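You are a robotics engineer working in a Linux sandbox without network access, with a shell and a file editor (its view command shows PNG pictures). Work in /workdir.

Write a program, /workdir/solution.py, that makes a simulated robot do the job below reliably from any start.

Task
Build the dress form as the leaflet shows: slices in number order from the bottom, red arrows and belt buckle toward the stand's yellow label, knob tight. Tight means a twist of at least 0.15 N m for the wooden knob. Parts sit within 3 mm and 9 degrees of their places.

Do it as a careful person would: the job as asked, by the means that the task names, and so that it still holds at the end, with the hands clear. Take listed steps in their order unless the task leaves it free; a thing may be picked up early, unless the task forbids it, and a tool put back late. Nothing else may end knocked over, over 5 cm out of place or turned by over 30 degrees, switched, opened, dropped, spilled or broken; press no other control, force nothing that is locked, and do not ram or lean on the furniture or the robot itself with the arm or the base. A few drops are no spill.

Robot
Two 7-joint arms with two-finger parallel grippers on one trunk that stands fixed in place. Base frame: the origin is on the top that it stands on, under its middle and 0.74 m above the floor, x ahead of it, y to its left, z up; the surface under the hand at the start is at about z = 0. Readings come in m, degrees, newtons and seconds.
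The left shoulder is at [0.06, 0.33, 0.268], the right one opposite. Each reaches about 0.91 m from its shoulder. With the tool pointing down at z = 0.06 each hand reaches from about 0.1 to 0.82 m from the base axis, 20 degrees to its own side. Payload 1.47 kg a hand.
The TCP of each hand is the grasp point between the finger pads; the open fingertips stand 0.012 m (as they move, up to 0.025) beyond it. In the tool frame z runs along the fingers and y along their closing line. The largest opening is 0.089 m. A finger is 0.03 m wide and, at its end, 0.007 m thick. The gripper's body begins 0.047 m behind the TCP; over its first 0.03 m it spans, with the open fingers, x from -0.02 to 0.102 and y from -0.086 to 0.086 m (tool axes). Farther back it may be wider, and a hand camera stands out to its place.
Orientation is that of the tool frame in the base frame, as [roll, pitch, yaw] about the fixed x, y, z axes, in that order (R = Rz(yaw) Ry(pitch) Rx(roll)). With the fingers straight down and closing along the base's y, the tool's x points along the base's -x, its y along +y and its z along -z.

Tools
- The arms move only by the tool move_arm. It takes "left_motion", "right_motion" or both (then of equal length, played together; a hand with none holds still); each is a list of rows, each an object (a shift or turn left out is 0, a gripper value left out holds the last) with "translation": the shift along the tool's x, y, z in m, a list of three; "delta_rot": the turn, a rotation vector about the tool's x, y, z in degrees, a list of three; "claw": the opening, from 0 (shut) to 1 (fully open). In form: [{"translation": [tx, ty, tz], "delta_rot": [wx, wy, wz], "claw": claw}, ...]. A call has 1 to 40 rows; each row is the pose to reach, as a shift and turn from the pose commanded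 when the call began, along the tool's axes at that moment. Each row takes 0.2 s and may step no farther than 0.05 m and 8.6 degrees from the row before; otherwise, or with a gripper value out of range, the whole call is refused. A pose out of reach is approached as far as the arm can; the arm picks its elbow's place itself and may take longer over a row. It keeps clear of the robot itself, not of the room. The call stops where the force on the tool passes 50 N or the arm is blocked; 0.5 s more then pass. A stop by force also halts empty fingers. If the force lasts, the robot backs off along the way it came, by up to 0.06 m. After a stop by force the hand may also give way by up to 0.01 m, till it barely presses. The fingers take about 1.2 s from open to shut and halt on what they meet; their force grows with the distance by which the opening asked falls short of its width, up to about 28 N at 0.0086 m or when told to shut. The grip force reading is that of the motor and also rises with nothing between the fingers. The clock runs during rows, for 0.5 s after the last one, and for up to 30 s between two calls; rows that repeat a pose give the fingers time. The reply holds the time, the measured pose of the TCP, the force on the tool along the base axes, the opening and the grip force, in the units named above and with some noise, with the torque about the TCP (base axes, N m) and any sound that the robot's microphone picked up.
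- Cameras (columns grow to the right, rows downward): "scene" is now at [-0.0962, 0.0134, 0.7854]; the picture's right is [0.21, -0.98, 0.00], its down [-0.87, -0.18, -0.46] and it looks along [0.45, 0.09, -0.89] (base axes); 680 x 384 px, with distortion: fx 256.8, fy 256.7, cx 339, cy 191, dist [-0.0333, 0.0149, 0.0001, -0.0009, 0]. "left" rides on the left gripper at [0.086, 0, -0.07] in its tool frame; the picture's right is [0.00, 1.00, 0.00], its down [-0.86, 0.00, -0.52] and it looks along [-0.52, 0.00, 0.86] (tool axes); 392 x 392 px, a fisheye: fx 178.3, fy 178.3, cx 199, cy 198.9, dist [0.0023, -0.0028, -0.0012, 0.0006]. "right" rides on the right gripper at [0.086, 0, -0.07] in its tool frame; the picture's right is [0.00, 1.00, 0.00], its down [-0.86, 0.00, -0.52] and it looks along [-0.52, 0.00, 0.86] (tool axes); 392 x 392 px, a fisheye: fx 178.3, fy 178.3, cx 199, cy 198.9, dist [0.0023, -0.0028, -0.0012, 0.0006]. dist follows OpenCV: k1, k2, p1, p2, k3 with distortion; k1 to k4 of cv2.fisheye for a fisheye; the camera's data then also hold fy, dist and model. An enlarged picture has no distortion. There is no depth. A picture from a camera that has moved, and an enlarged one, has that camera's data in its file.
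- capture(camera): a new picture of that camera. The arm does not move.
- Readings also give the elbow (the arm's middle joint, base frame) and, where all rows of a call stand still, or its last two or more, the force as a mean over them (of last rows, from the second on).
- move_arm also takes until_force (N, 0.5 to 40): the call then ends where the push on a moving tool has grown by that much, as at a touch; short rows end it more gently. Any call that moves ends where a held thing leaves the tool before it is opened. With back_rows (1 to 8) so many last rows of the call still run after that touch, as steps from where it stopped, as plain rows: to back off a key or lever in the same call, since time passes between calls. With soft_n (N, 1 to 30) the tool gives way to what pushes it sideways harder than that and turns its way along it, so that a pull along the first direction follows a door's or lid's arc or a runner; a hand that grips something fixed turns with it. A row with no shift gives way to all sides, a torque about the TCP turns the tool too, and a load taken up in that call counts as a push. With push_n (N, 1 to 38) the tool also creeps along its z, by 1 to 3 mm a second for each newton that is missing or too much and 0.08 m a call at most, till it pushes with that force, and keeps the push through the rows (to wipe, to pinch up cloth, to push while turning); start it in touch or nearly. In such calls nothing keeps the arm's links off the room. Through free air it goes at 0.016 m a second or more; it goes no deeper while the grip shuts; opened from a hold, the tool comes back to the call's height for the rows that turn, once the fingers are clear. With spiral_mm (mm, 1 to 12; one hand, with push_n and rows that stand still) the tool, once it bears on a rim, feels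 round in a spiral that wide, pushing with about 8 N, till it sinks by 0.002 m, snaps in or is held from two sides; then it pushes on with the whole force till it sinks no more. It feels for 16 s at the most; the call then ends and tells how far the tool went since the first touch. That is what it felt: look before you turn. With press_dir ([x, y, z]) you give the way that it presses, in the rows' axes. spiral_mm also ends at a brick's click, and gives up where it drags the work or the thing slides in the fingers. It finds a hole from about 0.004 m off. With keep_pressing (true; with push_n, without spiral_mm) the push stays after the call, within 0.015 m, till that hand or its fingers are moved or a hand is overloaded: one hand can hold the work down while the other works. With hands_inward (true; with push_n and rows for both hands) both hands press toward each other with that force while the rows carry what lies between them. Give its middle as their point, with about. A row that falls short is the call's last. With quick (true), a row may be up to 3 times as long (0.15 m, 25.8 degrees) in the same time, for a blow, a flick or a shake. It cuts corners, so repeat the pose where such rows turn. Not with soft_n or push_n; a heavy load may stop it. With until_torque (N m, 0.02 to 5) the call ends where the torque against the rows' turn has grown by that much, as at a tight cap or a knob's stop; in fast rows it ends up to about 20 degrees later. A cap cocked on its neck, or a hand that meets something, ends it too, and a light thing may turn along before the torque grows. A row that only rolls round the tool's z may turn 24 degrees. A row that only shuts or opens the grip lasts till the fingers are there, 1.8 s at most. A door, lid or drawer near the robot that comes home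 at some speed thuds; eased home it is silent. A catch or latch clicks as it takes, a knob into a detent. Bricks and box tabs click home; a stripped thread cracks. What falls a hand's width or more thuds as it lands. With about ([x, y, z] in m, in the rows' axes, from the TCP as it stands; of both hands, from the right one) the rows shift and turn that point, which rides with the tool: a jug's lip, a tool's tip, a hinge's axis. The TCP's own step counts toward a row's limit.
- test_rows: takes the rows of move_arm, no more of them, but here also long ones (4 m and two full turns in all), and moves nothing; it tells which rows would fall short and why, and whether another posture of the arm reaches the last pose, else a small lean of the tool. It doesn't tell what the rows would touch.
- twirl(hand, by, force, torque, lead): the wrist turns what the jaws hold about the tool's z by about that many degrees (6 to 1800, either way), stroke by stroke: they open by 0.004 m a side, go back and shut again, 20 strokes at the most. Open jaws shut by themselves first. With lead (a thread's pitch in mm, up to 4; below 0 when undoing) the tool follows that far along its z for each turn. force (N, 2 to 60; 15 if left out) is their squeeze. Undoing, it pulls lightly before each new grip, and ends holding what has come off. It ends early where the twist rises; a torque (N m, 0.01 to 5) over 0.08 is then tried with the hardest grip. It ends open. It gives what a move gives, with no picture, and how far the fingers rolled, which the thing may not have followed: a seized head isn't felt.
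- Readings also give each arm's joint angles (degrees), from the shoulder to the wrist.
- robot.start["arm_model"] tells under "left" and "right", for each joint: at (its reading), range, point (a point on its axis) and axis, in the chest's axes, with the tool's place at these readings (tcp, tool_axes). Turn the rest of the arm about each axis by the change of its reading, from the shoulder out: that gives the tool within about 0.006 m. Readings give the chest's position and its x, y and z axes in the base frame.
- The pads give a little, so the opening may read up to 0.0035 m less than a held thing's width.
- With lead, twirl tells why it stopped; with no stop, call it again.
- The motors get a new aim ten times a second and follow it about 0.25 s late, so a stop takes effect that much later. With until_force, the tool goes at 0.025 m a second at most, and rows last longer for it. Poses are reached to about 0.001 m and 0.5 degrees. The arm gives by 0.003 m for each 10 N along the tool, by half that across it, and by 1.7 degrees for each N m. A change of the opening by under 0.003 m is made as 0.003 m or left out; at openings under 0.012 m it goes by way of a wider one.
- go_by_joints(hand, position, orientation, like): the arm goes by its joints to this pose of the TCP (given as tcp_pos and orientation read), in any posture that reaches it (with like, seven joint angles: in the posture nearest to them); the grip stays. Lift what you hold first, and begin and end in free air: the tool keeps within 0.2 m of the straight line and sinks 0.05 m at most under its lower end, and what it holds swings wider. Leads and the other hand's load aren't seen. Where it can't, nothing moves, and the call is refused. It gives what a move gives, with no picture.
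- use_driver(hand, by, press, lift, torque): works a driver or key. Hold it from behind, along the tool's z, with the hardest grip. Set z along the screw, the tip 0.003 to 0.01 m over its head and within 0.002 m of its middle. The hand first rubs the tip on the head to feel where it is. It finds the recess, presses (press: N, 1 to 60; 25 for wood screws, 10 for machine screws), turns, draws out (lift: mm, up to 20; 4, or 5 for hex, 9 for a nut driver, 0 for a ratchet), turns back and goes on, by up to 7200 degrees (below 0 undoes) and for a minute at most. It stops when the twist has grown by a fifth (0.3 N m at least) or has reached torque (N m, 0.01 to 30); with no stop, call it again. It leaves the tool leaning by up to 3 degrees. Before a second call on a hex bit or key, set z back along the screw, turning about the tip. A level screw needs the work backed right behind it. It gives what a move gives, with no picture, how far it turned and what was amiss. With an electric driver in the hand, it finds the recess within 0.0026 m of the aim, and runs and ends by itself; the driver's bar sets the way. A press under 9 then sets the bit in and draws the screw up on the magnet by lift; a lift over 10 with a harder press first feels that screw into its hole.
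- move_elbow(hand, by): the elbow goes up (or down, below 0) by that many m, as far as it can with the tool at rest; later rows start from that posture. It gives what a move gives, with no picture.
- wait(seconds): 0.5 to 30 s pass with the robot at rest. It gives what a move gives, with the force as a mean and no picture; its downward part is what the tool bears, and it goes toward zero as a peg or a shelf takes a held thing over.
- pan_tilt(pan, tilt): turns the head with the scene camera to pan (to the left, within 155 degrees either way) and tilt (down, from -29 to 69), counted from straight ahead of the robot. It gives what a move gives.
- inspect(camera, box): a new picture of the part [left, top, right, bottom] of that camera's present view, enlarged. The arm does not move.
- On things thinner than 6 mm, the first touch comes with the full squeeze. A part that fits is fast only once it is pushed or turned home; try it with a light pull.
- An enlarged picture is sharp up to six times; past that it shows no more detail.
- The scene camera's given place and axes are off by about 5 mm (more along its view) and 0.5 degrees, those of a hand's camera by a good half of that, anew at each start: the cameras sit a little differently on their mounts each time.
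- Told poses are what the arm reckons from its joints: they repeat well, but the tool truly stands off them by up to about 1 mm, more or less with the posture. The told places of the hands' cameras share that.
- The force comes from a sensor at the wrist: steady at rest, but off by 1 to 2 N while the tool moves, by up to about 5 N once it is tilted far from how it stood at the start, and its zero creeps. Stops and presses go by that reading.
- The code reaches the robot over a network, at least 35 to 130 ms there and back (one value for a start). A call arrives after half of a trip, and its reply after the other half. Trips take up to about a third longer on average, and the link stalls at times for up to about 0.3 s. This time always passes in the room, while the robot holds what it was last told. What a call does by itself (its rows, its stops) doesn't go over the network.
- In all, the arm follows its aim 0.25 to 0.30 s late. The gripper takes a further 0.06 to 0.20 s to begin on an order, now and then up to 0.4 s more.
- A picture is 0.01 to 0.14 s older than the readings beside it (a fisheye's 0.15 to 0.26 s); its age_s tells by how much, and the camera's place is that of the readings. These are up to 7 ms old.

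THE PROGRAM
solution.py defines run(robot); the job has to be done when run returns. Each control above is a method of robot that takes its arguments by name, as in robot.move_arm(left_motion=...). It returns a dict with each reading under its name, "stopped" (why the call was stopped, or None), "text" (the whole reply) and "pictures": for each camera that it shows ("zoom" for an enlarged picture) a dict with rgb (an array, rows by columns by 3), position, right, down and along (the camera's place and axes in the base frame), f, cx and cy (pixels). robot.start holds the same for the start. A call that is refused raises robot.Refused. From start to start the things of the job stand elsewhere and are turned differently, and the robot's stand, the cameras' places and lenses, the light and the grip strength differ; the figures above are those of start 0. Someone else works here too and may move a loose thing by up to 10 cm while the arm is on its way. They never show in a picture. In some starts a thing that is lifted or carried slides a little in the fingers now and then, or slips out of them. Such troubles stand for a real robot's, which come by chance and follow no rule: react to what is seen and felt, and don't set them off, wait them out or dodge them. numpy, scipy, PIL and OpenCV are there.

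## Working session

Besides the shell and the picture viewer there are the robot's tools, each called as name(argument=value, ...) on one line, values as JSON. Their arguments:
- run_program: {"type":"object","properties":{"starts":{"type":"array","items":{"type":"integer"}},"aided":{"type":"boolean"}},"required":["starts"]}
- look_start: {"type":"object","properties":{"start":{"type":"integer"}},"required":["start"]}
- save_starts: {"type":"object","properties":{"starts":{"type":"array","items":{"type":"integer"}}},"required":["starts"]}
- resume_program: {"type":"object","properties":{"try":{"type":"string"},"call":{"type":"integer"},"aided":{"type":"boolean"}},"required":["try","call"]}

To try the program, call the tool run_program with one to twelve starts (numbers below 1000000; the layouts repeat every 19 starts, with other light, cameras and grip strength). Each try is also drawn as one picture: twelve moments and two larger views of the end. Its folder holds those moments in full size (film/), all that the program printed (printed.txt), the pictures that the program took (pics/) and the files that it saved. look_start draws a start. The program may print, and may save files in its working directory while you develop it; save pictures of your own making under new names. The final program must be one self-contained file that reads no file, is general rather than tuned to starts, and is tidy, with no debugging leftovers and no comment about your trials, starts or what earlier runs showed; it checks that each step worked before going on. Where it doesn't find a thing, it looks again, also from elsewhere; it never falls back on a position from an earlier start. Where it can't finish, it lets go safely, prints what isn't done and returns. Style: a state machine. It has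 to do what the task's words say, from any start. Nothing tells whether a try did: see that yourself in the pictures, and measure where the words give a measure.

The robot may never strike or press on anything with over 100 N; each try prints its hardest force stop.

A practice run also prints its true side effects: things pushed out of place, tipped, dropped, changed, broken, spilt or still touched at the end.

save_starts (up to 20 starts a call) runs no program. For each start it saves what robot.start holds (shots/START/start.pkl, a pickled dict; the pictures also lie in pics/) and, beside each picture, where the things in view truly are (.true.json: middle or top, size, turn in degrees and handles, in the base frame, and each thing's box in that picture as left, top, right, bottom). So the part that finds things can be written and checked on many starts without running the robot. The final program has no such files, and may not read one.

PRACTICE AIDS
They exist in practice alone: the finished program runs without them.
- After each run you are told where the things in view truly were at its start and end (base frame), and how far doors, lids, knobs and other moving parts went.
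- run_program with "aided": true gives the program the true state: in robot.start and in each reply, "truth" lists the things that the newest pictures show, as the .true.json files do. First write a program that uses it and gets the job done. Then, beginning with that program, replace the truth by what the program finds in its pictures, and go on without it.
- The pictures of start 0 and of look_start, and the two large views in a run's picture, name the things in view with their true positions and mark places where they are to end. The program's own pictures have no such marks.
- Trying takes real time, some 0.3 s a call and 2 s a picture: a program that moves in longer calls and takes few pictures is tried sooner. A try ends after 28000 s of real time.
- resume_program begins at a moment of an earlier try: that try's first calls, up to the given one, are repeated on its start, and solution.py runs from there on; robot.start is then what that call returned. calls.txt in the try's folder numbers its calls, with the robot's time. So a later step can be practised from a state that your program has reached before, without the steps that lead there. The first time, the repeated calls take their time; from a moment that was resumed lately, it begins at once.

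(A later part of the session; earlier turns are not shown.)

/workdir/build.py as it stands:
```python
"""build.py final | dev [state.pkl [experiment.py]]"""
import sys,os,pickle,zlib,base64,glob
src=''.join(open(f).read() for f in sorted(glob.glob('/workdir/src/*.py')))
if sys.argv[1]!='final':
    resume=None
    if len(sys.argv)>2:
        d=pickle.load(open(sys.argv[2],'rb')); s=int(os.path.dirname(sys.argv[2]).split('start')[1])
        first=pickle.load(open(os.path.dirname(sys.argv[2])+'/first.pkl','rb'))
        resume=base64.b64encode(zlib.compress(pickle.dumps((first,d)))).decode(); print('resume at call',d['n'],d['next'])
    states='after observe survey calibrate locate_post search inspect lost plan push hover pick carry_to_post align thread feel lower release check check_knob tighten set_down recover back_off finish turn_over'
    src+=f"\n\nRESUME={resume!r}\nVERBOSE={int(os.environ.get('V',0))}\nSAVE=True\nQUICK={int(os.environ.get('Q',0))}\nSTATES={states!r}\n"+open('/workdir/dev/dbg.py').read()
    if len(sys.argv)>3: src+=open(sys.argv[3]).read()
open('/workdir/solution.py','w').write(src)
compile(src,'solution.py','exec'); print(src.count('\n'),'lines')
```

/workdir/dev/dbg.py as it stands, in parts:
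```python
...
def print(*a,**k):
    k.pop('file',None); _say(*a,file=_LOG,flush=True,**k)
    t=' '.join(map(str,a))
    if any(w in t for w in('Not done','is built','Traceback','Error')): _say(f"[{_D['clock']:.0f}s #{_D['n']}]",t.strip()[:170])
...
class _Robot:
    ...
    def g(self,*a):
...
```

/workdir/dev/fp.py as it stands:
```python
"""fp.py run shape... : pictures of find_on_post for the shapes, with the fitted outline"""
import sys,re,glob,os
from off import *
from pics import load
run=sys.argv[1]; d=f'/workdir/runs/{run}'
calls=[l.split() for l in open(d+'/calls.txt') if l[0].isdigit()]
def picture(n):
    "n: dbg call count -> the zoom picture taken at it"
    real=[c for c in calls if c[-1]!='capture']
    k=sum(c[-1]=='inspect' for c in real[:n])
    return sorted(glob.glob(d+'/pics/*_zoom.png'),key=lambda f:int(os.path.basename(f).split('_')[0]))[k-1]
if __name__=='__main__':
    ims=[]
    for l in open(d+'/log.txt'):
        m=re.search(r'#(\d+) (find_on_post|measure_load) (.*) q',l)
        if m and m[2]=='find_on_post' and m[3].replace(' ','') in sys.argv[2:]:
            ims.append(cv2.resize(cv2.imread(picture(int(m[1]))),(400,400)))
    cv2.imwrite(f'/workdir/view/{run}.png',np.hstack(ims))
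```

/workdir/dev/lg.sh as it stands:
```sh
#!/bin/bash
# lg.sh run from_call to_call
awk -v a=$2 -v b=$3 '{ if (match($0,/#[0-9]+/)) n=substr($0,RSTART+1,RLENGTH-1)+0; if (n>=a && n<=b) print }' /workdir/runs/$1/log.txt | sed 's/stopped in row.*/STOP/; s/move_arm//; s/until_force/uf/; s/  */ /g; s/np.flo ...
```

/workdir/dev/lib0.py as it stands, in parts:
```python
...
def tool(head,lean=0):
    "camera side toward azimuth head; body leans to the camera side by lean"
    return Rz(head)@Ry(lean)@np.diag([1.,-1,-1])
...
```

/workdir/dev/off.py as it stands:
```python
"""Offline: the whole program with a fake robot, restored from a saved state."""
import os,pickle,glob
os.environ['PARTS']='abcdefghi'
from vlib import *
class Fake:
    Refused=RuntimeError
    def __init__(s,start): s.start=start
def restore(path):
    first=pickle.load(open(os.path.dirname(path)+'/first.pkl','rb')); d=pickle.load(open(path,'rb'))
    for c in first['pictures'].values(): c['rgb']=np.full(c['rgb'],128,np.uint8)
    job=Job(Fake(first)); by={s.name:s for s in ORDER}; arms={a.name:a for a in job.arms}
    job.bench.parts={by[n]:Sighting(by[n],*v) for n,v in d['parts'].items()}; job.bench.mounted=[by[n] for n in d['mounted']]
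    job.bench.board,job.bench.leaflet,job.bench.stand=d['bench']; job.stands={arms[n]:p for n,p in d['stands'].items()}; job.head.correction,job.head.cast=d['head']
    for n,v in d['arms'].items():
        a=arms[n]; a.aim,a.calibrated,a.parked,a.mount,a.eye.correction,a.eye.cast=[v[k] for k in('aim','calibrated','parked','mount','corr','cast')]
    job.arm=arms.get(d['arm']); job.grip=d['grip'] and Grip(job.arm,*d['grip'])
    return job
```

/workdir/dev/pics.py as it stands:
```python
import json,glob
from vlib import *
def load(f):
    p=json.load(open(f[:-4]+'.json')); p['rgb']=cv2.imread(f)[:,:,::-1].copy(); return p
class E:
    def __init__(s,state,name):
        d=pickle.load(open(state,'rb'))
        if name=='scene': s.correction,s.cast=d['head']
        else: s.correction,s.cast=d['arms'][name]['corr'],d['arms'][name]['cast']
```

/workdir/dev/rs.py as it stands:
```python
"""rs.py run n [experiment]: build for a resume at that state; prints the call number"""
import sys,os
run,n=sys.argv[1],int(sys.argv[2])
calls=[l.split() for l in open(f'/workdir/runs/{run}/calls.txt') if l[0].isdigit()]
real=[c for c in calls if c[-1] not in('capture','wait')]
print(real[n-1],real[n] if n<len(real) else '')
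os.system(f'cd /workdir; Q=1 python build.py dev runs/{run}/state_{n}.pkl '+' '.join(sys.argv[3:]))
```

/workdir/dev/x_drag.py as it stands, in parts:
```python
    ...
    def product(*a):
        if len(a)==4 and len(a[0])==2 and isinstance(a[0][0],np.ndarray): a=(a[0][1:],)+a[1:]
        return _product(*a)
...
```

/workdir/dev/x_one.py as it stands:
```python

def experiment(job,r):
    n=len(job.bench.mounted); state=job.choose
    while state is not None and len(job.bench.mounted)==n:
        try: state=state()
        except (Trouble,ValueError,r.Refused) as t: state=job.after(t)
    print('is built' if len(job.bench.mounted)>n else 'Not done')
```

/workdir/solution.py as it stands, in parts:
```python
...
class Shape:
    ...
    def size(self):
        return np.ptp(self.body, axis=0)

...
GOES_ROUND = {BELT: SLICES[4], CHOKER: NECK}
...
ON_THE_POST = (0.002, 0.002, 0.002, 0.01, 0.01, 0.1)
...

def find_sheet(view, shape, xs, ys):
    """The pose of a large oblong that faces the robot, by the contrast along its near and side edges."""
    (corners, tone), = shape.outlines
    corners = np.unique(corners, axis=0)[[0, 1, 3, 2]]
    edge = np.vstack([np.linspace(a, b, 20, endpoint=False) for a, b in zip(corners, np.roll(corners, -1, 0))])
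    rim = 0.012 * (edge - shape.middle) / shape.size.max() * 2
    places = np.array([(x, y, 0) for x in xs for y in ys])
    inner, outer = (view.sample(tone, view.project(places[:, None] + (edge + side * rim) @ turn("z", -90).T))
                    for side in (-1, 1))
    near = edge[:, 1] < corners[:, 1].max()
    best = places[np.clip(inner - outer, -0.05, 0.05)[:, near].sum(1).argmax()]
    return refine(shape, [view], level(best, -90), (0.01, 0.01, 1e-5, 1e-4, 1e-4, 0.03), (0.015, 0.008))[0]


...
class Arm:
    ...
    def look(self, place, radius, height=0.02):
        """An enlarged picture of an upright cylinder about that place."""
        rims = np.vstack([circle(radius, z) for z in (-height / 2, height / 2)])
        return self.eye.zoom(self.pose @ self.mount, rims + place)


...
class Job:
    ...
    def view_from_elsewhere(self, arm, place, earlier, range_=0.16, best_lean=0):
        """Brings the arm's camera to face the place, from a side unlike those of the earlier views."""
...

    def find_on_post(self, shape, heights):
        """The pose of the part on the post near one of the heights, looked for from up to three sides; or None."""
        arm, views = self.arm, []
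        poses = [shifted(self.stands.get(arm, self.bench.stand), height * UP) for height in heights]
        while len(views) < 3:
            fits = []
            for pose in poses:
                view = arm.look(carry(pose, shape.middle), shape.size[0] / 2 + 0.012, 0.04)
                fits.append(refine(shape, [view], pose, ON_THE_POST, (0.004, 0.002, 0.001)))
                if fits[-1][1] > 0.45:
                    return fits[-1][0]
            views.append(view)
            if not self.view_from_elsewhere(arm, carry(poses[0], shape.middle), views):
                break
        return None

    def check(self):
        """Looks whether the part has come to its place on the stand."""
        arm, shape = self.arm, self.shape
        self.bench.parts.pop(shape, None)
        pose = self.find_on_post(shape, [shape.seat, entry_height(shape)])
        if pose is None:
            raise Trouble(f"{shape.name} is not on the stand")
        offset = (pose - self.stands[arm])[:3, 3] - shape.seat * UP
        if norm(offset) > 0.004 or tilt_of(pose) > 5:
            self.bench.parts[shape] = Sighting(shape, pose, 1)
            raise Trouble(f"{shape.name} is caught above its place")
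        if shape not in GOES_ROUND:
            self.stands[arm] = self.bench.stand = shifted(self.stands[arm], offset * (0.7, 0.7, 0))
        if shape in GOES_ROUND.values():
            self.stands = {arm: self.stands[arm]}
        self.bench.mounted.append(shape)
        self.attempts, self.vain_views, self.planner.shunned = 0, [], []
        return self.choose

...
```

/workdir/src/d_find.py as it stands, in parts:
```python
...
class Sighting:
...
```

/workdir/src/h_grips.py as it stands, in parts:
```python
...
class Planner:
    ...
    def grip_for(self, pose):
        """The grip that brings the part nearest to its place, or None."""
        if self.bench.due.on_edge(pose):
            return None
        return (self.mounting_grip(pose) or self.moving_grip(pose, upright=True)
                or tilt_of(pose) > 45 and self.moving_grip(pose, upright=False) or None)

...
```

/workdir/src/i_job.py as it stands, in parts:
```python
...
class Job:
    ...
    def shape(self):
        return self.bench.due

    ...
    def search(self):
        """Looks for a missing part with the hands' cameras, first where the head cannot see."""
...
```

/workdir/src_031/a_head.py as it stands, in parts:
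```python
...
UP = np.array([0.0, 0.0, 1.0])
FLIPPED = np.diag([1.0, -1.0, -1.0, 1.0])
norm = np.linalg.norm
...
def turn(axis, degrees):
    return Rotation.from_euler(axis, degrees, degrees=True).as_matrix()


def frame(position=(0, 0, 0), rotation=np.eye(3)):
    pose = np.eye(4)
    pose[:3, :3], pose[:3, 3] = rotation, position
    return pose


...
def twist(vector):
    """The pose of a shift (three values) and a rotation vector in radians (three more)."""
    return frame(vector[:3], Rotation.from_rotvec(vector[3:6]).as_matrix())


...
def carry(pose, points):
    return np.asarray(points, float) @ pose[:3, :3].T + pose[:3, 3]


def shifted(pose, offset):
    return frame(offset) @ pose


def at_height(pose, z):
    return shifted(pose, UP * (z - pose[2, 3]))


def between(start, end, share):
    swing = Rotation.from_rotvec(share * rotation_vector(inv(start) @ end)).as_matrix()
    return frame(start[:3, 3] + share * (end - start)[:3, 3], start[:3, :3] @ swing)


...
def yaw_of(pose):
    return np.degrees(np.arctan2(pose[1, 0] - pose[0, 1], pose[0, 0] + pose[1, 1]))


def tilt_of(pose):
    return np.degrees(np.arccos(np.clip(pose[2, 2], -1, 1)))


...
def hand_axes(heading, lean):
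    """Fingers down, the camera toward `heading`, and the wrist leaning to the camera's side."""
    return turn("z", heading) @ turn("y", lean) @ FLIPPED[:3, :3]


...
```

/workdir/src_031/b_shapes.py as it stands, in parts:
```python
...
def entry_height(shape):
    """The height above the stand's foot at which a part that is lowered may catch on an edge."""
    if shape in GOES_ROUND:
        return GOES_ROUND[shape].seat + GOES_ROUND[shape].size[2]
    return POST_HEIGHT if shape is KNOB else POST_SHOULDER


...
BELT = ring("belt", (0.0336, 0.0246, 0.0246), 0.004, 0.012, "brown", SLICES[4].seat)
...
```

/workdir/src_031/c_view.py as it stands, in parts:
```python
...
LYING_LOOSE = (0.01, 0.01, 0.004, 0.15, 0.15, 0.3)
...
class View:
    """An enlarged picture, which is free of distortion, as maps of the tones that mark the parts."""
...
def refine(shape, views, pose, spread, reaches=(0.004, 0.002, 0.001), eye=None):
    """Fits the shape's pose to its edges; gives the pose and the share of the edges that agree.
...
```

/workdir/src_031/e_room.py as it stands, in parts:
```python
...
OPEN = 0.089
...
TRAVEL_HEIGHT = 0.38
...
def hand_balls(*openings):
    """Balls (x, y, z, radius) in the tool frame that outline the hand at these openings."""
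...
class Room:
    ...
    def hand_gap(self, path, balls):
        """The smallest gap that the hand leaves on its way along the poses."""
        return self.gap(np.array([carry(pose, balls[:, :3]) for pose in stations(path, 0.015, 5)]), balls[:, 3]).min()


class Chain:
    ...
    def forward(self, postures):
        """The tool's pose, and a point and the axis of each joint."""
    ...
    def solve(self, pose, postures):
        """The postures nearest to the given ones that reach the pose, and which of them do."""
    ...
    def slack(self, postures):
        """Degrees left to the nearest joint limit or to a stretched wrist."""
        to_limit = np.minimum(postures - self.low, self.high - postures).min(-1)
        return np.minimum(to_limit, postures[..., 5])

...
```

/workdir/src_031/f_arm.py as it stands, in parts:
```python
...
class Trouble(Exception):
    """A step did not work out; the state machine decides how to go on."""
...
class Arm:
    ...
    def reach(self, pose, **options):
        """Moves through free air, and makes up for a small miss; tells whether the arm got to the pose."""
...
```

```bash
cd /workdir; n=$(grep -n 'DROP' runs/031_start6/log.txt | tail -1 | cut -d: -f1); tail -n +$n runs/031_start6/log.txt | grep -v '^     [a-z]' | sed 's/  */ /g; s/stopped in row.*/STOP/' | cut -c1-140 | head -36; echo == 14;  n=$(grep -n 'DROP' runs/031_start14/log.txt | tail -1 | cut -d: -f1); tail -n +$n runs/031_start14/log.txt | grep -v '^     [a-z]\|find_on_post' | sed 's/  */ /g; s/stopped in row.*/STOP/' | cut -c1-140 | head -20
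```

```text
 DROP mid slice 4 [183.9 265.4 228. ] y-79.6 t10.1 -> ([0.027, 0.221, 0.009], 0)
 TROUBLE on purpose 
 at [191.2 253. 254.1] y115.3 t133.6 [ 76.4 4.9 -2.7 120.8 62.7 26.5 104.6]
[322s #194] recover slice 4 a1
[330s #198] survey slice 4 a1
[335s #211] inspect slice 4 a1
 #214 observe True q0.81 [ 26.7 218.1 -0.5] y-8.8 t0.0 ERR [-0. -0.9 -0.5] y1 t0
[345s #214] plan slice 4 a1
[345s #214] push slice 4 a1
 #219 move_arm left {'until_force': 6} F[-0.5, -0.5, -0.3] T[0.07, -0.1, -0.04] w0.0 
 #220 move_arm left {'until_force': 4} F[-0.5, -0.1, -0.3] T[0.04, -0.09, -0.07] w0.0 
[374s #223] inspect slice 4 a2
 TROUBLE the left hand cannot rise 
 at [ 7.6 199.9 273.2] y-129.9 t130.1 [ 70.4 -35. 44.6 137.6 0.9 114.6 149.3]
[377s #225] recover slice 4 a3
[380s #229] inspect slice 4 a3
 TROUBLE the left hand cannot rise 
 at [ 7.6 199.9 273.2] y-129.9 t130.1 [ 70.4 -35. 44.6 137.7 0.9 114.6 149.3]
[382s #231] recover slice 4 a4
[385s #234] survey slice 4 a4
 TROUBLE the left hand cannot rise 
 at [ 7.6 199.9 273.2] y-129.9 t130.1 [ 70.4 -35. 44.6 137.7 0.9 114.6 149.3]
[387s #236] recover slice 4 a5
[390s #240] inspect slice 4 a5
 TROUBLE the left hand cannot rise 
 at [ 7.6 199.9 273.2] y-129.9 t130.1 [ 70.4 -35. 44.6 137.7 0.9 114.6 149.3]
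[392s #242] recover slice 4 a6
[395s #246] inspect slice 4 a6
 TROUBLE the left hand cannot rise 
 at [ 7.6 199.9 273.2] y-129.9 t130.1 [ 70.4 -35. 44.6 137.7 0.9 114.6 149.3]
[397s #248] recover slice 4 a7
[400s #252] inspect slice 4 a7
 TROUBLE the left hand cannot rise 
 at [ 7.6 199.9 273.2] y-129.9 t130.1 [ 70.4 -35. 44.6 137.7 0.9 114.6 149.3]
[402s #254] recover slice 4 a8
[405s #257] survey slice 4 a8
== 14
 DROP post knob [289.9 -19.2 305.4] y-0.5 t0.1 -> ([0.156, -0.323, 0.016], 180)
 TROUBLE on purpose 
 at [295.1 -16.2 346.4] y-150.1 t152.0 [ 48.2 -6.9 -6.9 107.6 25.6 89.1 68.3]
[1356s #833] recover knob a1
[1364s #837] survey knob a1
[1367s #849] search knob a1
[1383s #857] inspect knob a1
 #861 observe True q0.51 [ 167.6 -329.9 16.2] y-133.6 t86.2 ERR [-0.2 3.1 1.3] y0 t180
[1390s #861] plan knob a1
[1390s #861] push knob a1
 #866 move_arm right {'until_force': 6} F[-0.1, 0.1, -0.3] T[-0.05, 0.03, 0.05] w0.0 
 #867 move_arm right {'until_force': 4} F[-0.2, -0.2, -0.2] T[-0.02, 0.01, 0.02] w0.0 
[1428s #870] inspect knob a2
 #875 observe False q0.93 [ 164.3 -330.4 12.7] y-99.6 t85.0 ERR [-5.9 3.4 -2.9] y0 t153
[1437s #875] lost knob a2
[1437s #875] inspect knob a3
 #880 observe False q0.74 [ 160.7 -322.8 13.9] y-46.5 t85.3 ERR [-5.5 -2.4 -1.8] y-0 t153
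[1444s #880] lost knob a3
[1444s #880] inspect knob a4
 #882 observe True q0.62 [ 162.8 -324.1 13.9] y-64.5 t85.2 ERR [-6.3 0.7 -1.8] y-0 t153
```

```bash
cd /workdir; python - <<'E'
import sys; sys.path.insert(0,'dev'); from ed import *
between(A,'    def rise(self, room):','    def by_joints','''    def ways_up(self, room):
        """Poses at travel height that the arm can go straight to, with the hand more upright and a step aside."""
        balls, ahead = hand_balls(self.opening), self.chain.shoulder + (0.35, 0, 0)
        upright = frame(self.aim[:3, 3], hand_axes(yaw_of(self.aim @ FLIPPED), 0))
        for far, share in product((0.05, 0.12), (0.3, 1, 0)):
            over = at_height(between(self.aim, upright, share), TRAVEL_HEIGHT)
            poses = [shifted(over, far * turn("z", bearing)[:, 0]) for bearing in range(0, 360, 45)]
            for pose in sorted(poses, key=lambda pose: norm(pose[:3, 3] - ahead)):
                clear = room.hand_gap([self.aim, pose], balls) > min(0, room.hand_gap([self.aim], balls) - 0.002)
                posture, reached = self.chain.solve(pose, self.posture)
                if clear and reached[0] and self.chain.slack(posture)[0] > 0:
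                    yield pose
                    break

    def rise(self, room):
        """Goes up to travel height, straight if it can."""
        if self.aim[2, 3] > TRAVEL_HEIGHT - 0.01 or self.reach(at_height(self.aim, TRAVEL_HEIGHT)):
            return
        for pose in self.ways_up(room):
            if self.aim[2, 3] > TRAVEL_HEIGHT - 0.01 or self.reach(pose):
                return
        if self.aim[2, 3] < TRAVEL_HEIGHT - 0.03:
            raise Trouble(f"the {self.name} hand cannot rise")

''')
E
cat > dev/s4.py <<'E'
from off import *
job=restore('/workdir/runs/031_start6/state_211.pkl')
for k,q in ((0,[70.4,-35,44.6,137.6,0.9,114.6,149.3]),(0,[68.9,54.3,7.5,22.7,17.8,105.3,87.9]),(1,[-173.5,29,135.3,167.3,-38.2,83.7,175.1])):
    a=job.arms[k]; a.readings=dict(a.readings); a.readings[a.name+'_joint angles']=q; a.aim=a.chain.forward(a.posture)[0][0]
    room=job.bench.room(margin=0)
    print(a.aim[:3,3].round(3),round(room.hand_gap([a.aim],hand_balls(OPEN)),3),[(p[:2,3].round(2).tolist(),round(tilt_of(p))) for p in a.ways_up(room)])
E
cd dev; python s4.py; cd ..; python dev/rs.py 031_start6 211 dev/x_one.py
```

```text
[0.007 0.2   0.274] 0.009 [([-0.03, 0.24], 145), ([0.04, 0.16], 180), ([-0.03, 0.24], 130), ([-0.08, 0.29], 145), ([-0.08, 0.29], 180), ([-0.08, 0.29], 130)]
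[ 0.176 -0.312  0.322] 0.002 [([0.18, -0.26], 164), ([0.18, -0.26], 180), ([0.26, -0.23], 164), ([0.18, -0.19], 180), ([0.26, -0.23], 157)]
[ 0.093 -0.462  0.089] -0.056 [([0.13, -0.43], 149), ([0.13, -0.43], 135), ([0.21, -0.46], 149), ([0.21, -0.46], 180), ([0.21, -0.46], 135)]
resume at call 211 choose
1901 lines
['217', '336.1', 's', 'inspect'] ['218', '342.3', 's', 'go_by_joints']
```

resume_program(try="031_start6", call=231, aided=true)

```text
start 6: the program ran to its end; ended at 486 s after 63 calls; force stops 0; side effects: none; picture: runs/032_start6/film.png
truly, at the start (base frame, m): dress form stand middle [0.286, 0.07, 0.138], turned -90.0 degrees; hem slice middle [0.298, -0.055, 0.015], turned -81.0 degrees; thigh slice middle [0.393, 0.194, 0.015], turned -104.0 degrees; hip slice middle [0.299, -0.16, 0.015], turned -85.0 degrees; high hip slice middle [0.182, 0.276, 0.015], turned -72.0 degrees; waist slice middle [0.099, -0.091, 0.009], turned 114.0 degrees; rib slice middle [0.162, 0.18, 0.015], turned 94.0 degrees; low bust slice middle [0.384, -0.186, 0.015], turned 1.0 degrees; high bust slice middle [0.292, 0.3, 0.015], turned -85.0 degrees; chest slice middle [0.389, -0.056, 0.015], turned -72.0 degrees; shoulder slice middle [0.296, 0.195, 0.015], turned -97.0 degrees; miniature belt middle [0.158, 0.09, 0.012], turned 102.0 degrees; neck block middle [0.361, 0.407, 0.016], turned -37.0 degrees; miniature choker middle [0.157, -0.004, 0.011], turned -45.0 degrees; wooden knob middle [0.29, -0.269, 0.022], turned -92.0 degrees; dress form leaflet middle [0.568, 0.055, 0.133], turned -89.0 degrees
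truly, at the end (base frame, m): dress form stand middle [0.286, 0.07, 0.138], turned -90.0 degrees; hem slice middle [0.288, 0.069, 0.065], turned -90.0 degrees; thigh slice middle [0.289, 0.069, 0.083], turned -90.0 degrees; hip slice middle [0.289, 0.069, 0.101], turned -90.0 degrees; high hip slice middle [0.288, 0.069, 0.119], turned -91.0 degrees; waist slice middle [0.099, -0.091, 0.009], turned 114.0 degrees; rib slice middle [0.161, 0.179, 0.015], turned 94.0 degrees; low bust slice middle [0.384, -0.186, 0.015], turned 1.0 degrees; high bust slice middle [0.292, 0.3, 0.015], turned -85.0 degrees; chest slice middle [0.389, -0.056, 0.015], turned -72.0 degrees; shoulder slice middle [0.296, 0.195, 0.015], turned -97.0 degrees; miniature belt middle [0.158, 0.09, 0.012], turned 102.0 degrees; neck block middle [0.361, 0.407, 0.016], turned -37.0 degrees; miniature choker middle [0.157, -0.004, 0.011], turned -45.0 degrees; wooden knob middle [0.29, -0.269, 0.022], turned -92.0 degrees; dress form board middle [0.296, 0.07, 0.003], turned -90.0 degrees
[486s #274] is built
```

```bash
cd /workdir; sed -n 226,234p runs/031_start6/calls.txt; dev/lg.sh 032_start6 0 500 | grep -v '^ [a-z]* [0-9]* *q' | head -40
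```

```text
226 370.1 s move_arm
227 370.9 s move_arm
228 372.1 s move_arm
229 374.1 s move_arm
230 376.3 s move_arm
231 377.1 s move_arm
232 377.2 s capture
233 378.0 s move_arm
234 378.8 s move_arm
resume left [200. 640. 420.] y0.0 t180.0 [ 7.4 199.3 272.9] y-129.9 t130.1
resume right [ 200. -640. 420.] y0.0 t180.0 [ 200.2 -639.8 420.1] y0.0 t180.0
[377s #211] inspect slice 4 a1
 #217 observe False None
[387s #217] lost slice 4 a1
[387s #217] survey slice 4 a2
 stand [285.1 69.5 6. ] y-89.8 t0.0 missing []
[394s #230] inspect slice 4 a2
 #233 observe True q0.83 [ 61. 208.4 0. ] y-3.7 t0.0 ERR [ 1.1 -0.6 0. ] y-2 t0
[401s #233] plan slice 4 a2
[401s #233] push slice 4 a2
 #238 left {'uf': 6} F[0.0, 0.2, 0.2] T[-0.05, -0.01, -0.02] w0.0 
 #239 left {'uf': 4} F[0.0, 0.1, -0.1] T[0.0, -0.01, -0.03] w0.0 
[428s #242] inspect slice 4 a3
 #246 observe True q0.80 [ -6.3 216.9 -0.5] y-3.5 t0.0 ERR [ 0.9 -0.1 -0.5] y0 t0
[436s #246] plan slice 4 a3
 grip left lean 38 head 176
[436s #246] hover slice 4 a3
 #250 observe True q0.80 [ -5.7 216. -0.4] y-4.0 t0.0 ERR [ 1.4 -1. -0.4] y-0 t0
 final [ -6.2 216.7 0.2] y-2.6 t0.0 q0.79 ERR [ 0.9 -0.3 0.2] y1 t0
[447s #250] pick slice 4 a3
 #252 left {'uf': 8} F[-1.1, -0.6, 0.2] T[0.08, -0.15, 0.02] w0.068 
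 #253 left {'uf': 6} F[-1.0, -0.7, -0.1] T[0.09, -0.16, 0.05] w0.068 
 width 0.0512 expected 0.0516
[458s #256] carry_to_post slice 4 a3
 REFUSED go_by_joints it found no way there; nothing moved
 REFUSED go_by_joints it found no way there; nothing moved
 #263 measure_load slice 4 q0.78 [287.6 68.6 288.5] y-90.0 t0.3 moved [0.1 1. 0. ] [-0.2 -0.1 -0. ] ERR [ 0.7 0.6 -0.5] y1 t0
[469s #263] thread slice 4 a3
 #267 left {'uf': 4} F[-0.7, 0.3, 0.4] T[0.1, -0.1, 0.03] w0.0512 load [286.7 68.8 252.6] y-90.0 t0.3 STOP
 #268 left {'soft_n': 1.5} F[-0.4, 0.1, 0.2] T[0.12, -0.08, 0.03] w0.0512 load [286.9 69.6 246.7] y-89.9 t0.2 
[477s #268] lower slice 4 a3
 #269 left {'soft_n': 2} F[-0.4, 0.1, 0.1] T[0.1, -0.08, 0.04] w0.0512 load [286.8 69.3 117. ] y-90.0 t0.2 
 #270 left {'uf': 5} F[-0.4, 0.3, 1.1] T[0.05, -0.05, 0.03] w0.0512 load [286.8 69.2 109.8] y-90.0 t0.2 STOP
[482s #270] release slice 4 a3
[486s #273] check slice 4 a3
 #274 find_on_post slice 4 q0.82 [286.9 68.9 109.3] y-90.9 t0.1 moved [ 0.5 0.3 -0.7] [-0. -0. -1.] ERR [ 0.9 -0.2 -0.7] y0 t0
is built
calls 274 clock 485.9
```

```bash
cd /workdir; n=$(grep -n 'DROP' runs/031_start4/log.txt | tail -1 | cut -d: -f1); tail -n +$n runs/031_start4/log.txt | grep -v '^     [a-z]' | sed 's/  */ /g; s/stopped in row.*/STOP/' | cut -c1-130 | head -14; ls runs/031_start4/*.pkl | sed 's/.*state_//' | sort -n | tail -8 | tr '\n' ' '; cd dev; python - <<'E'
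import sys,re; sys.argv=['','031_start4']
from fp import *
calls[:]=[c for c in calls if c[-1]!='wait']
ns=[int(m[1]) for l in open(d+'/log.txt') if (m:=re.search(r'#(\d+) find_on_post belt',l))][:6]
print(ns,[picture(n)[-12:] for n in ns])
cv2.imwrite('/workdir/view/a.png',np.hstack([cv2.resize(cv2.imread(picture(n)),(330,330)) for n in ns[::2]]))
E
```

```text
 DROP post belt [335.4 20.4 309.9] y-89.8 t0.1 -> ([0.344, 0.019, 0.147], 37)
 TROUBLE on purpose 
 at [335.4 11.1 338.5] y90.2 t141.9 [ 62.8 16.4 -2.5 80.2 -19. 116.3 -33. ]
[856s #484] recover belt a1
[866s #488] check belt a1
 #489 find_on_post belt q0.12 [337.5 21.1 127.7] y-94.7 t0.0 moved [-0.7 2. -0.3] [ 0. -0. -4.9] ERR [ -6.5 2.1 -13.3] y-3 t37
 #490 find_on_post belt q0.08 [337.3 20. 145.8] y-91.1 t0.0 moved [ 0.3 1.9 -0.2] [ 0. -0. -1.4] ERR [-6.7 1. 4.8] y1 t37
 #492 find_on_post belt q0.06 [336.2 20.5 127.6] y-88.4 t0.0 moved [-0.1 0.8 -0.4] [-0. -0. 1.4] ERR [ -7.8 1.5 -13.4] y4 t37
 #493 find_on_post belt q0.10 [336.1 20.5 147.1] y-85.3 t0.0 moved [-0.1 0.7 1.1] [-0. 0. 4.4] ERR [-7.9 1.5 6.1] y7 t37
 #495 find_on_post belt q0.13 [334.5 20.3 127.9] y-88.0 t0.0 moved [ 0. -1. -0.1] [-0. 0. 1.7] ERR [ -9.5 1.3 -13.1] y4 t37
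 #496 find_on_post belt q0.25 [338.4 20.9 146.2] y-83.4 t0.0 moved [-0.6 2.9 0.2] [-0. 0. 6.3] ERR [-5.6 1.9 5.2] y9 t37
 TROUBLE belt is not on the stand 
 at [362.4 4.7 192.8] y-30.4 t155.1 [ -8.4 31.1 64.2 99.7 -16.4 89.6 -148.5]
[885s #499] recover belt a2
431.pkl 448.pkl 457.pkl 458.pkl 515.pkl 597.pkl 677.pkl 757.pkl [489, 490, 492, 493, 495, 496] ['555_zoom.png', '556_zoom.png', '558_zoom.png', '559_zoom.png', '561_zoom.png', '562_zoom.png']
```

View /workdir/view/a.png

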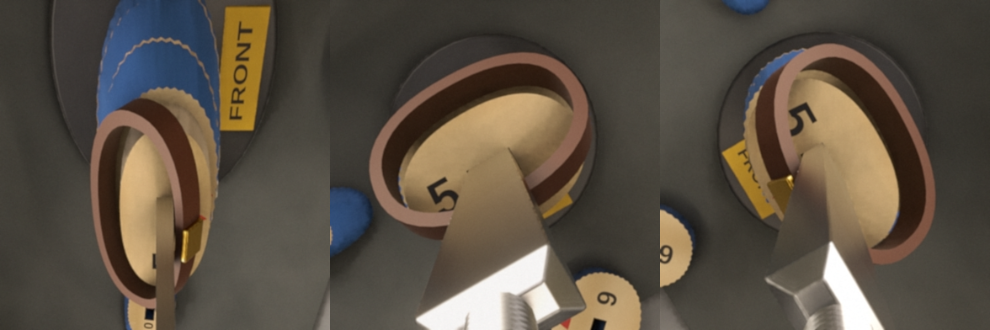

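```bash
cd /workdir/dev; cat > s5.py <<'E'
from off import *
from pics import load
job=restore('/workdir/runs/031_start4/state_515.pkl'); st=job.bench.stand; shape=BELT
for n in (555,556,558,559,561,562):
    v=View(load(f'/workdir/runs/031_start4/pics/{n}_zoom.png'),job.arms[0].eye); out=[]
    for b in range(0,360,90):
        way=turn('z',b)[:,0]
        P=st@frame(entry_height(shape)*UP+0.007*way)@twist(np.r_[0,0,0,np.radians(30)*np.cross(UP,way)])@frame(-shape.middle)
        Q,q=refine(shape,[v],P,LYING_LOOSE,(0.007,0.004,0.002,0.001)); out.append((round(float(q),2),(1000*carry(Q,shape.middle)).round().astype(int).tolist(),round(tilt_of(Q))))
        if q>0.45: best=Q
    print(n,out)
job.bench.parts[BELT]=Sighting(BELT,best,1); g=job.planner.grip_for(best); print(g and (g.arm.name,g.tool.round(2)))
E
python s5.py
```

```text
555 [(0.29, [339, 18, 141], 39), (0.43, [344, 22, 142], 28), (0.13, [340, 27, 144], 29), (0.18, [333, 18, 146], 51)]
556 [(0.29, [339, 18, 141], 41), (0.41, [344, 22, 143], 28), (0.13, [340, 26, 145], 28), (0.16, [332, 18, 146], 49)]
558 [(0.23, [338, 16, 148], 31), (0.61, [345, 20, 147], 37), (0.16, [337, 25, 156], 38), (0.14, [332, 24, 145], 31)]
559 [(0.23, [338, 16, 149], 32), (0.59, [345, 20, 147], 37), (0.16, [338, 25, 157], 40), (0.13, [332, 23, 145], 30)]
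561 [(0.22, [339, 15, 149], 28), (0.65, [345, 20, 147], 36), (0.24, [339, 28, 154], 39), (0.11, [331, 19, 144], 38)]
562 [(0.2, [339, 14, 148], 30), (0.64, [345, 20, 147], 36), (0.24, [339, 28, 155], 40), (0.1, [331, 21, 147], 41)]
('left', array([[ 0.81, -0.06, -0.58,  0.35],
       [-0.05, -1.  ,  0.03,  0.02],
       [-0.58,  0.01, -0.81,  0.16],
       [ 0.  ,  0.  ,  0.  ,  1.  ]]))
```

```bash
cd /workdir; python - <<'E'
import sys; sys.path.insert(0,'dev'); from ed import *
between(J,'    def find_on_post(','    def check(','''    def find_on_post(self, shape):
        """The pose of the part on the post, looked for from up to three sides; or None."""
        arm, stand, views = self.arm, self.stands.get(self.arm, self.bench.stand), []
        while len(views) < 3:
            for perch, spread in perches(shape):
                view = arm.look(carry(stand @ perch, shape.middle), shape.size[0] / 2 + 0.012, 0.04)
                pose, score = refine(shape, [view], stand @ perch, spread,
                                     (0.007,) * (spread is LYING_LOOSE) + (0.004, 0.002, 0.001))
                if score > 0.45:
                    return pose
            views.append(view)
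            if not self.view_from_elsewhere(arm, carry(stand, shape.middle + shape.seat * UP), views):
                break
        return None

''')
sub(J,"self.find_on_post(shape, [shape.seat, entry_height(shape)])","self.find_on_post(shape)")
sub(F,'def find_sheet(','''def perches(shape):
    """How the part may sit on the stand, each with its spread: in its place, caught on an edge, or hanging askew."""
    yield frame(shape.seat * UP), ON_THE_POST
    yield frame(entry_height(shape) * UP), ON_THE_POST
    for bearing in range(0, 360, 90) if shape in GOES_ROUND else ():
        way = turn("z", bearing)[:, 0]
        hanging = twist([*(entry_height(shape) * UP + 0.007 * way), *np.radians(30 * np.cross(UP, way))])
        yield hanging @ frame(-shape.middle), LYING_LOOSE


def find_sheet(''')
E
python dev/rs.py 031_start4 515 dev/x_one.py; sed -i 's/state=job.choose$/state=job.check; job.use(job.arms[0])/' solution.py; grep -n "job.check; " solution.py
```

```text
resume at call 515 choose
1910 lines
['532', '897.0', 's', 'inspect'] ['533', '903.2', 's', 'move_arm']
1906:    n=len(job.bench.mounted); state=job.check; job.use(job.arms[0])
```

resume_program(try="031_start4", call=532, aided=true)

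```text
start 4: the program ran to its end; ended at 1303 s after 286 calls; force stops 2, the hardest at 64 N; side effects: none; picture: runs/033_start4/film.png
truly, at the start (base frame, m): dress form stand middle [0.336, 0.02, 0.138], turned -90.0 degrees; hem slice middle [0.348, -0.105, 0.015], turned -81.0 degrees; thigh slice middle [0.433, 0.132, 0.015], turned 12.0 degrees; hip slice middle [0.349, -0.21, 0.015], turned -85.0 degrees; high hip slice middle [0.227, 0.265, 0.015], turned 53.0 degrees; waist slice middle [0.348, -0.38, 0.009], turned 25.0 degrees; rib slice middle [0.214, 0.024, 0.015], turned 134.0 degrees; low bust slice middle [0.495, -0.239, 0.014], turned 0.0 degrees; high bust slice middle [0.342, 0.25, 0.015], turned -85.0 degrees; chest slice middle [0.439, -0.106, 0.015], turned -72.0 degrees; shoulder slice middle [0.346, 0.145, 0.015], turned -97.0 degrees; miniature belt middle [0.462, 0.337, 0.012], turned 111.0 degrees; neck block middle [0.367, 0.377, 0.014], turned -145.0 degrees; miniature choker middle [0.423, -0.317, 0.011], turned -104.0 degrees; wooden knob middle [0.138, -0.158, 0.016], turned 77.0 degrees; dress form leaflet middle [0.61, 0.033, 0.133], turned -87.0 degrees
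truly, at the end (base frame, m): dress form stand middle [0.336, 0.02, 0.138], turned -90.0 degrees; hem slice middle [0.338, 0.02, 0.065], turned -92.0 degrees; thigh slice middle [0.339, 0.02, 0.083], turned -91.0 degrees; hip slice middle [0.339, 0.02, 0.101], turned -89.0 degrees; high hip slice middle [-0.035, 0.091, 0.026], turned 128.0 degrees; waist slice middle [0.357, -0.371, 0.009], turned 33.0 degrees; rib slice middle [0.214, 0.024, 0.015], turned 134.0 degrees; low bust slice middle [0.495, -0.239, 0.014], turned 0.0 degrees; high bust slice middle [0.342, 0.25, 0.015], turned -85.0 degrees; chest slice middle [0.439, -0.106, 0.015], turned -72.0 degrees; shoulder slice middle [0.346, 0.145, 0.015], turned -97.0 degrees; miniature belt middle [0.332, 0.023, 0.116], turned -89.0 degrees; neck block middle [0.367, 0.377, 0.014], turned -146.0 degrees; miniature choker middle [0.423, -0.317, 0.011], turned -104.0 degrees; wooden knob middle [0.138, -0.158, 0.016], turned 77.0 degrees; dress form board middle [0.346, 0.02, 0.003], turned -90.0 degrees
[1303s #798] is built
```

```bash
cd /workdir; dev/lg.sh 033_start4 0 900 130 | grep -v '^ [a-z]* [0-9]* *q\|find_on_post belt q0.[012]' | head -50
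```

```text
resume left [200. 640. 420.] y0.0 t180.0 [199.9 639.7 420.3] y142.9 t179.8
resume right [ 200. -640. 420.] y0.0 t180.0 [ 201.5 -639.4 419.9] y-89.9 t179.8
[892s #515] check belt a2
 TROUBLE belt is not on the stand 
 at [302.7 20.4 241.1] y-2.2 t175.1 [ 58.6 -17.4 -4.2 133.2 -6. 61.3 -122.6]
[910s #537] recover belt a3
[913s #540] survey belt a3
 stand [335.4 20.3 6. ] y-89.7 t0.0 missing ['belt']
[920s #553] search belt a3
[1028s #606] check belt a6
 #614 find_on_post belt q0.44 [336.3 20.5 127.9] y-89.8 t0.0 moved [-1.1 1. -0.1] [ 0. -0. -0.1] ERR [ 4.3 -2.5 17.9] y-1 t0
 #616 find_on_post belt q0.32 [335.7 20.8 139.7] y-95.1 t29.7 moved [-4.2 0.4 -3.7] [ 3.9 -0.3 -4.3] ERR [ 3.3 -5.1 28.9] y-6 t0
 #618 find_on_post belt q0.41 [336.5 19.7 135.7] y-87.1 t29.9 moved [ 0.6 1.2 -6.2] [5.1 0.4 1.3] ERR [ 3.9 -0.3 24.9] y2 t0
 #621 find_on_post belt q0.40 [334.2 20.1 124.9] y-84.9 t0.0 moved [-0.7 -1. -3.1] [0. 0. 4.9] ERR [ 2.2 -2.9 14.9] y4 t0
 #625 find_on_post belt q0.30 [336.8 21.1 140.8] y-84.9 t31.6 moved [ 2. 1.5 -1.1] [11.7 0.3 1.7] ERR [ 3.5 1. 29.9] y4 t0
 TROUBLE belt is not on the stand 
 at [362.5 35.3 193.1] y29.8 t154.9 [ 7.5 31. 49.9 91.9 -11.7 90.4 -149.7]
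[1045s #629] recover belt a7
[1049s #632] survey belt a7
 stand [335.4 20.3 6. ] y-89.7 t0.0 missing ['belt']
[1056s #645] search belt a7
[1162s #698] check belt a10
 #706 find_on_post belt q0.44 [336. 20.6 127.6] y-89.4 t0.0 moved [-1.3 0.8 -0.4] [0. 0. 0.3] ERR [ 4. -2.4 17.6] y-0 t0
 #708 find_on_post belt q0.32 [335.5 20.8 139.5] y-95.2 t29.7 moved [-4. 0.2 -3.8] [ 4.2 -0.4 -4.4] ERR [ 3. -5.2 28.7] y-6 t0
 #710 find_on_post belt q0.36 [336.2 20.1 136.6] y-86.5 t31.9 moved [ 0.8 0.9 -5.3] [ 5.3 -1.6 1.8] ERR [ 3.6 0.2 25.7] y2 t0
 #713 find_on_post belt q0.38 [334.1 20.4 125. ] y-85.1 t0.0 moved [-1.1 -1.1 -3. ] [0. 0. 4.6] ERR [ 2.1 -2.6 15. ] y4 t0
 TROUBLE belt is not on the stand 
 at [362.7 35.9 192.9] y30.0 t154.9 [ 7.8 31.1 49.8 91.7 -11.8 90.5 -149.8]
[1180s #721] recover belt a11
[1183s #724] survey belt a11
 stand [335.4 20.3 6. ] y-89.7 t0.0 missing ['belt']
[1191s #737] search belt a11
[1298s #790] check belt a14
 #798 find_on_post belt q0.46 [336.1 20.6 127.9] y-89.5 t0.0 moved [-1.2 0.9 -0.1] [0. 0. 0.2] ERR [ 4.1 -2.4 17.9] y-1 t0
is built
calls 798 clock 1303.1
```

```bash
cd /workdir; grep -c 'stopped in row.*50\|blocked' runs/033_start4/log.txt; grep -i 'stop' runs/033_start4/log.txt | head -3; cat runs/033_start4/printed.txt | head; for d in runs/022_start*; do echo $d $(grep -c TROUBLE $d/log.txt) $(grep -h 'thread belt' $d/log.txt | head -1); done
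```

```text
0
[1303s #798] is built
runs/022_start21 1
runs/022_start23 1 [417s #237] thread belt a0
runs/022_start24 0 [382s #206] thread belt a0
runs/022_start26 1 [407s #230] thread belt a1
runs/022_start27 1 [361s #205] thread belt a0
runs/022_start29 1 [418s #251] thread belt a0
runs/022_start31 2 [429s #253] thread belt a0
runs/022_start32 1 [487s #283] thread belt a0
runs/022_start33 1 [425s #249] thread belt a1
runs/022_start35 1 [360s #210] thread belt a0
runs/022_start36 0 [359s #208] thread belt a0
runs/022_start37 0 [382s #223] thread belt a0
```

```bash
cd /workdir; python - <<'E'
import sys; sys.path.insert(0,'dev'); from ed import *
sub(J,'''                pose, score = refine(shape, [view], stand @ perch, spread,
                                     (0.007,) * (spread is LYING_LOOSE) + (0.004, 0.002, 0.001))
                if score > 0.45:
''','''                askew = spread is LYING_LOOSE
                pose, score = refine(shape, [view], stand @ perch, spread, askew * (0.007,) + (0.004, 0.002, 0.001))
                if score > (0.55 if askew else 0.45):
''')
E
awk 'length>120{print FILENAME":"FNR": "$0}' src/*.py; python build.py final; rm -rf src_034; cp -r src src_034; cp solution.py final_034.py; grep -n 'open(\|truth\|pickle\|print(' solution.py; md5sum solution.py
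```

```text
1778 lines
1771:            print("The dress form is built and its knob is tight.")
1773:            print(f"Not done: {', '.join(missing + ['tightening the knob'])}; {self.failure}.")
14a59ec78709884c48260d851368411d  solution.py
```

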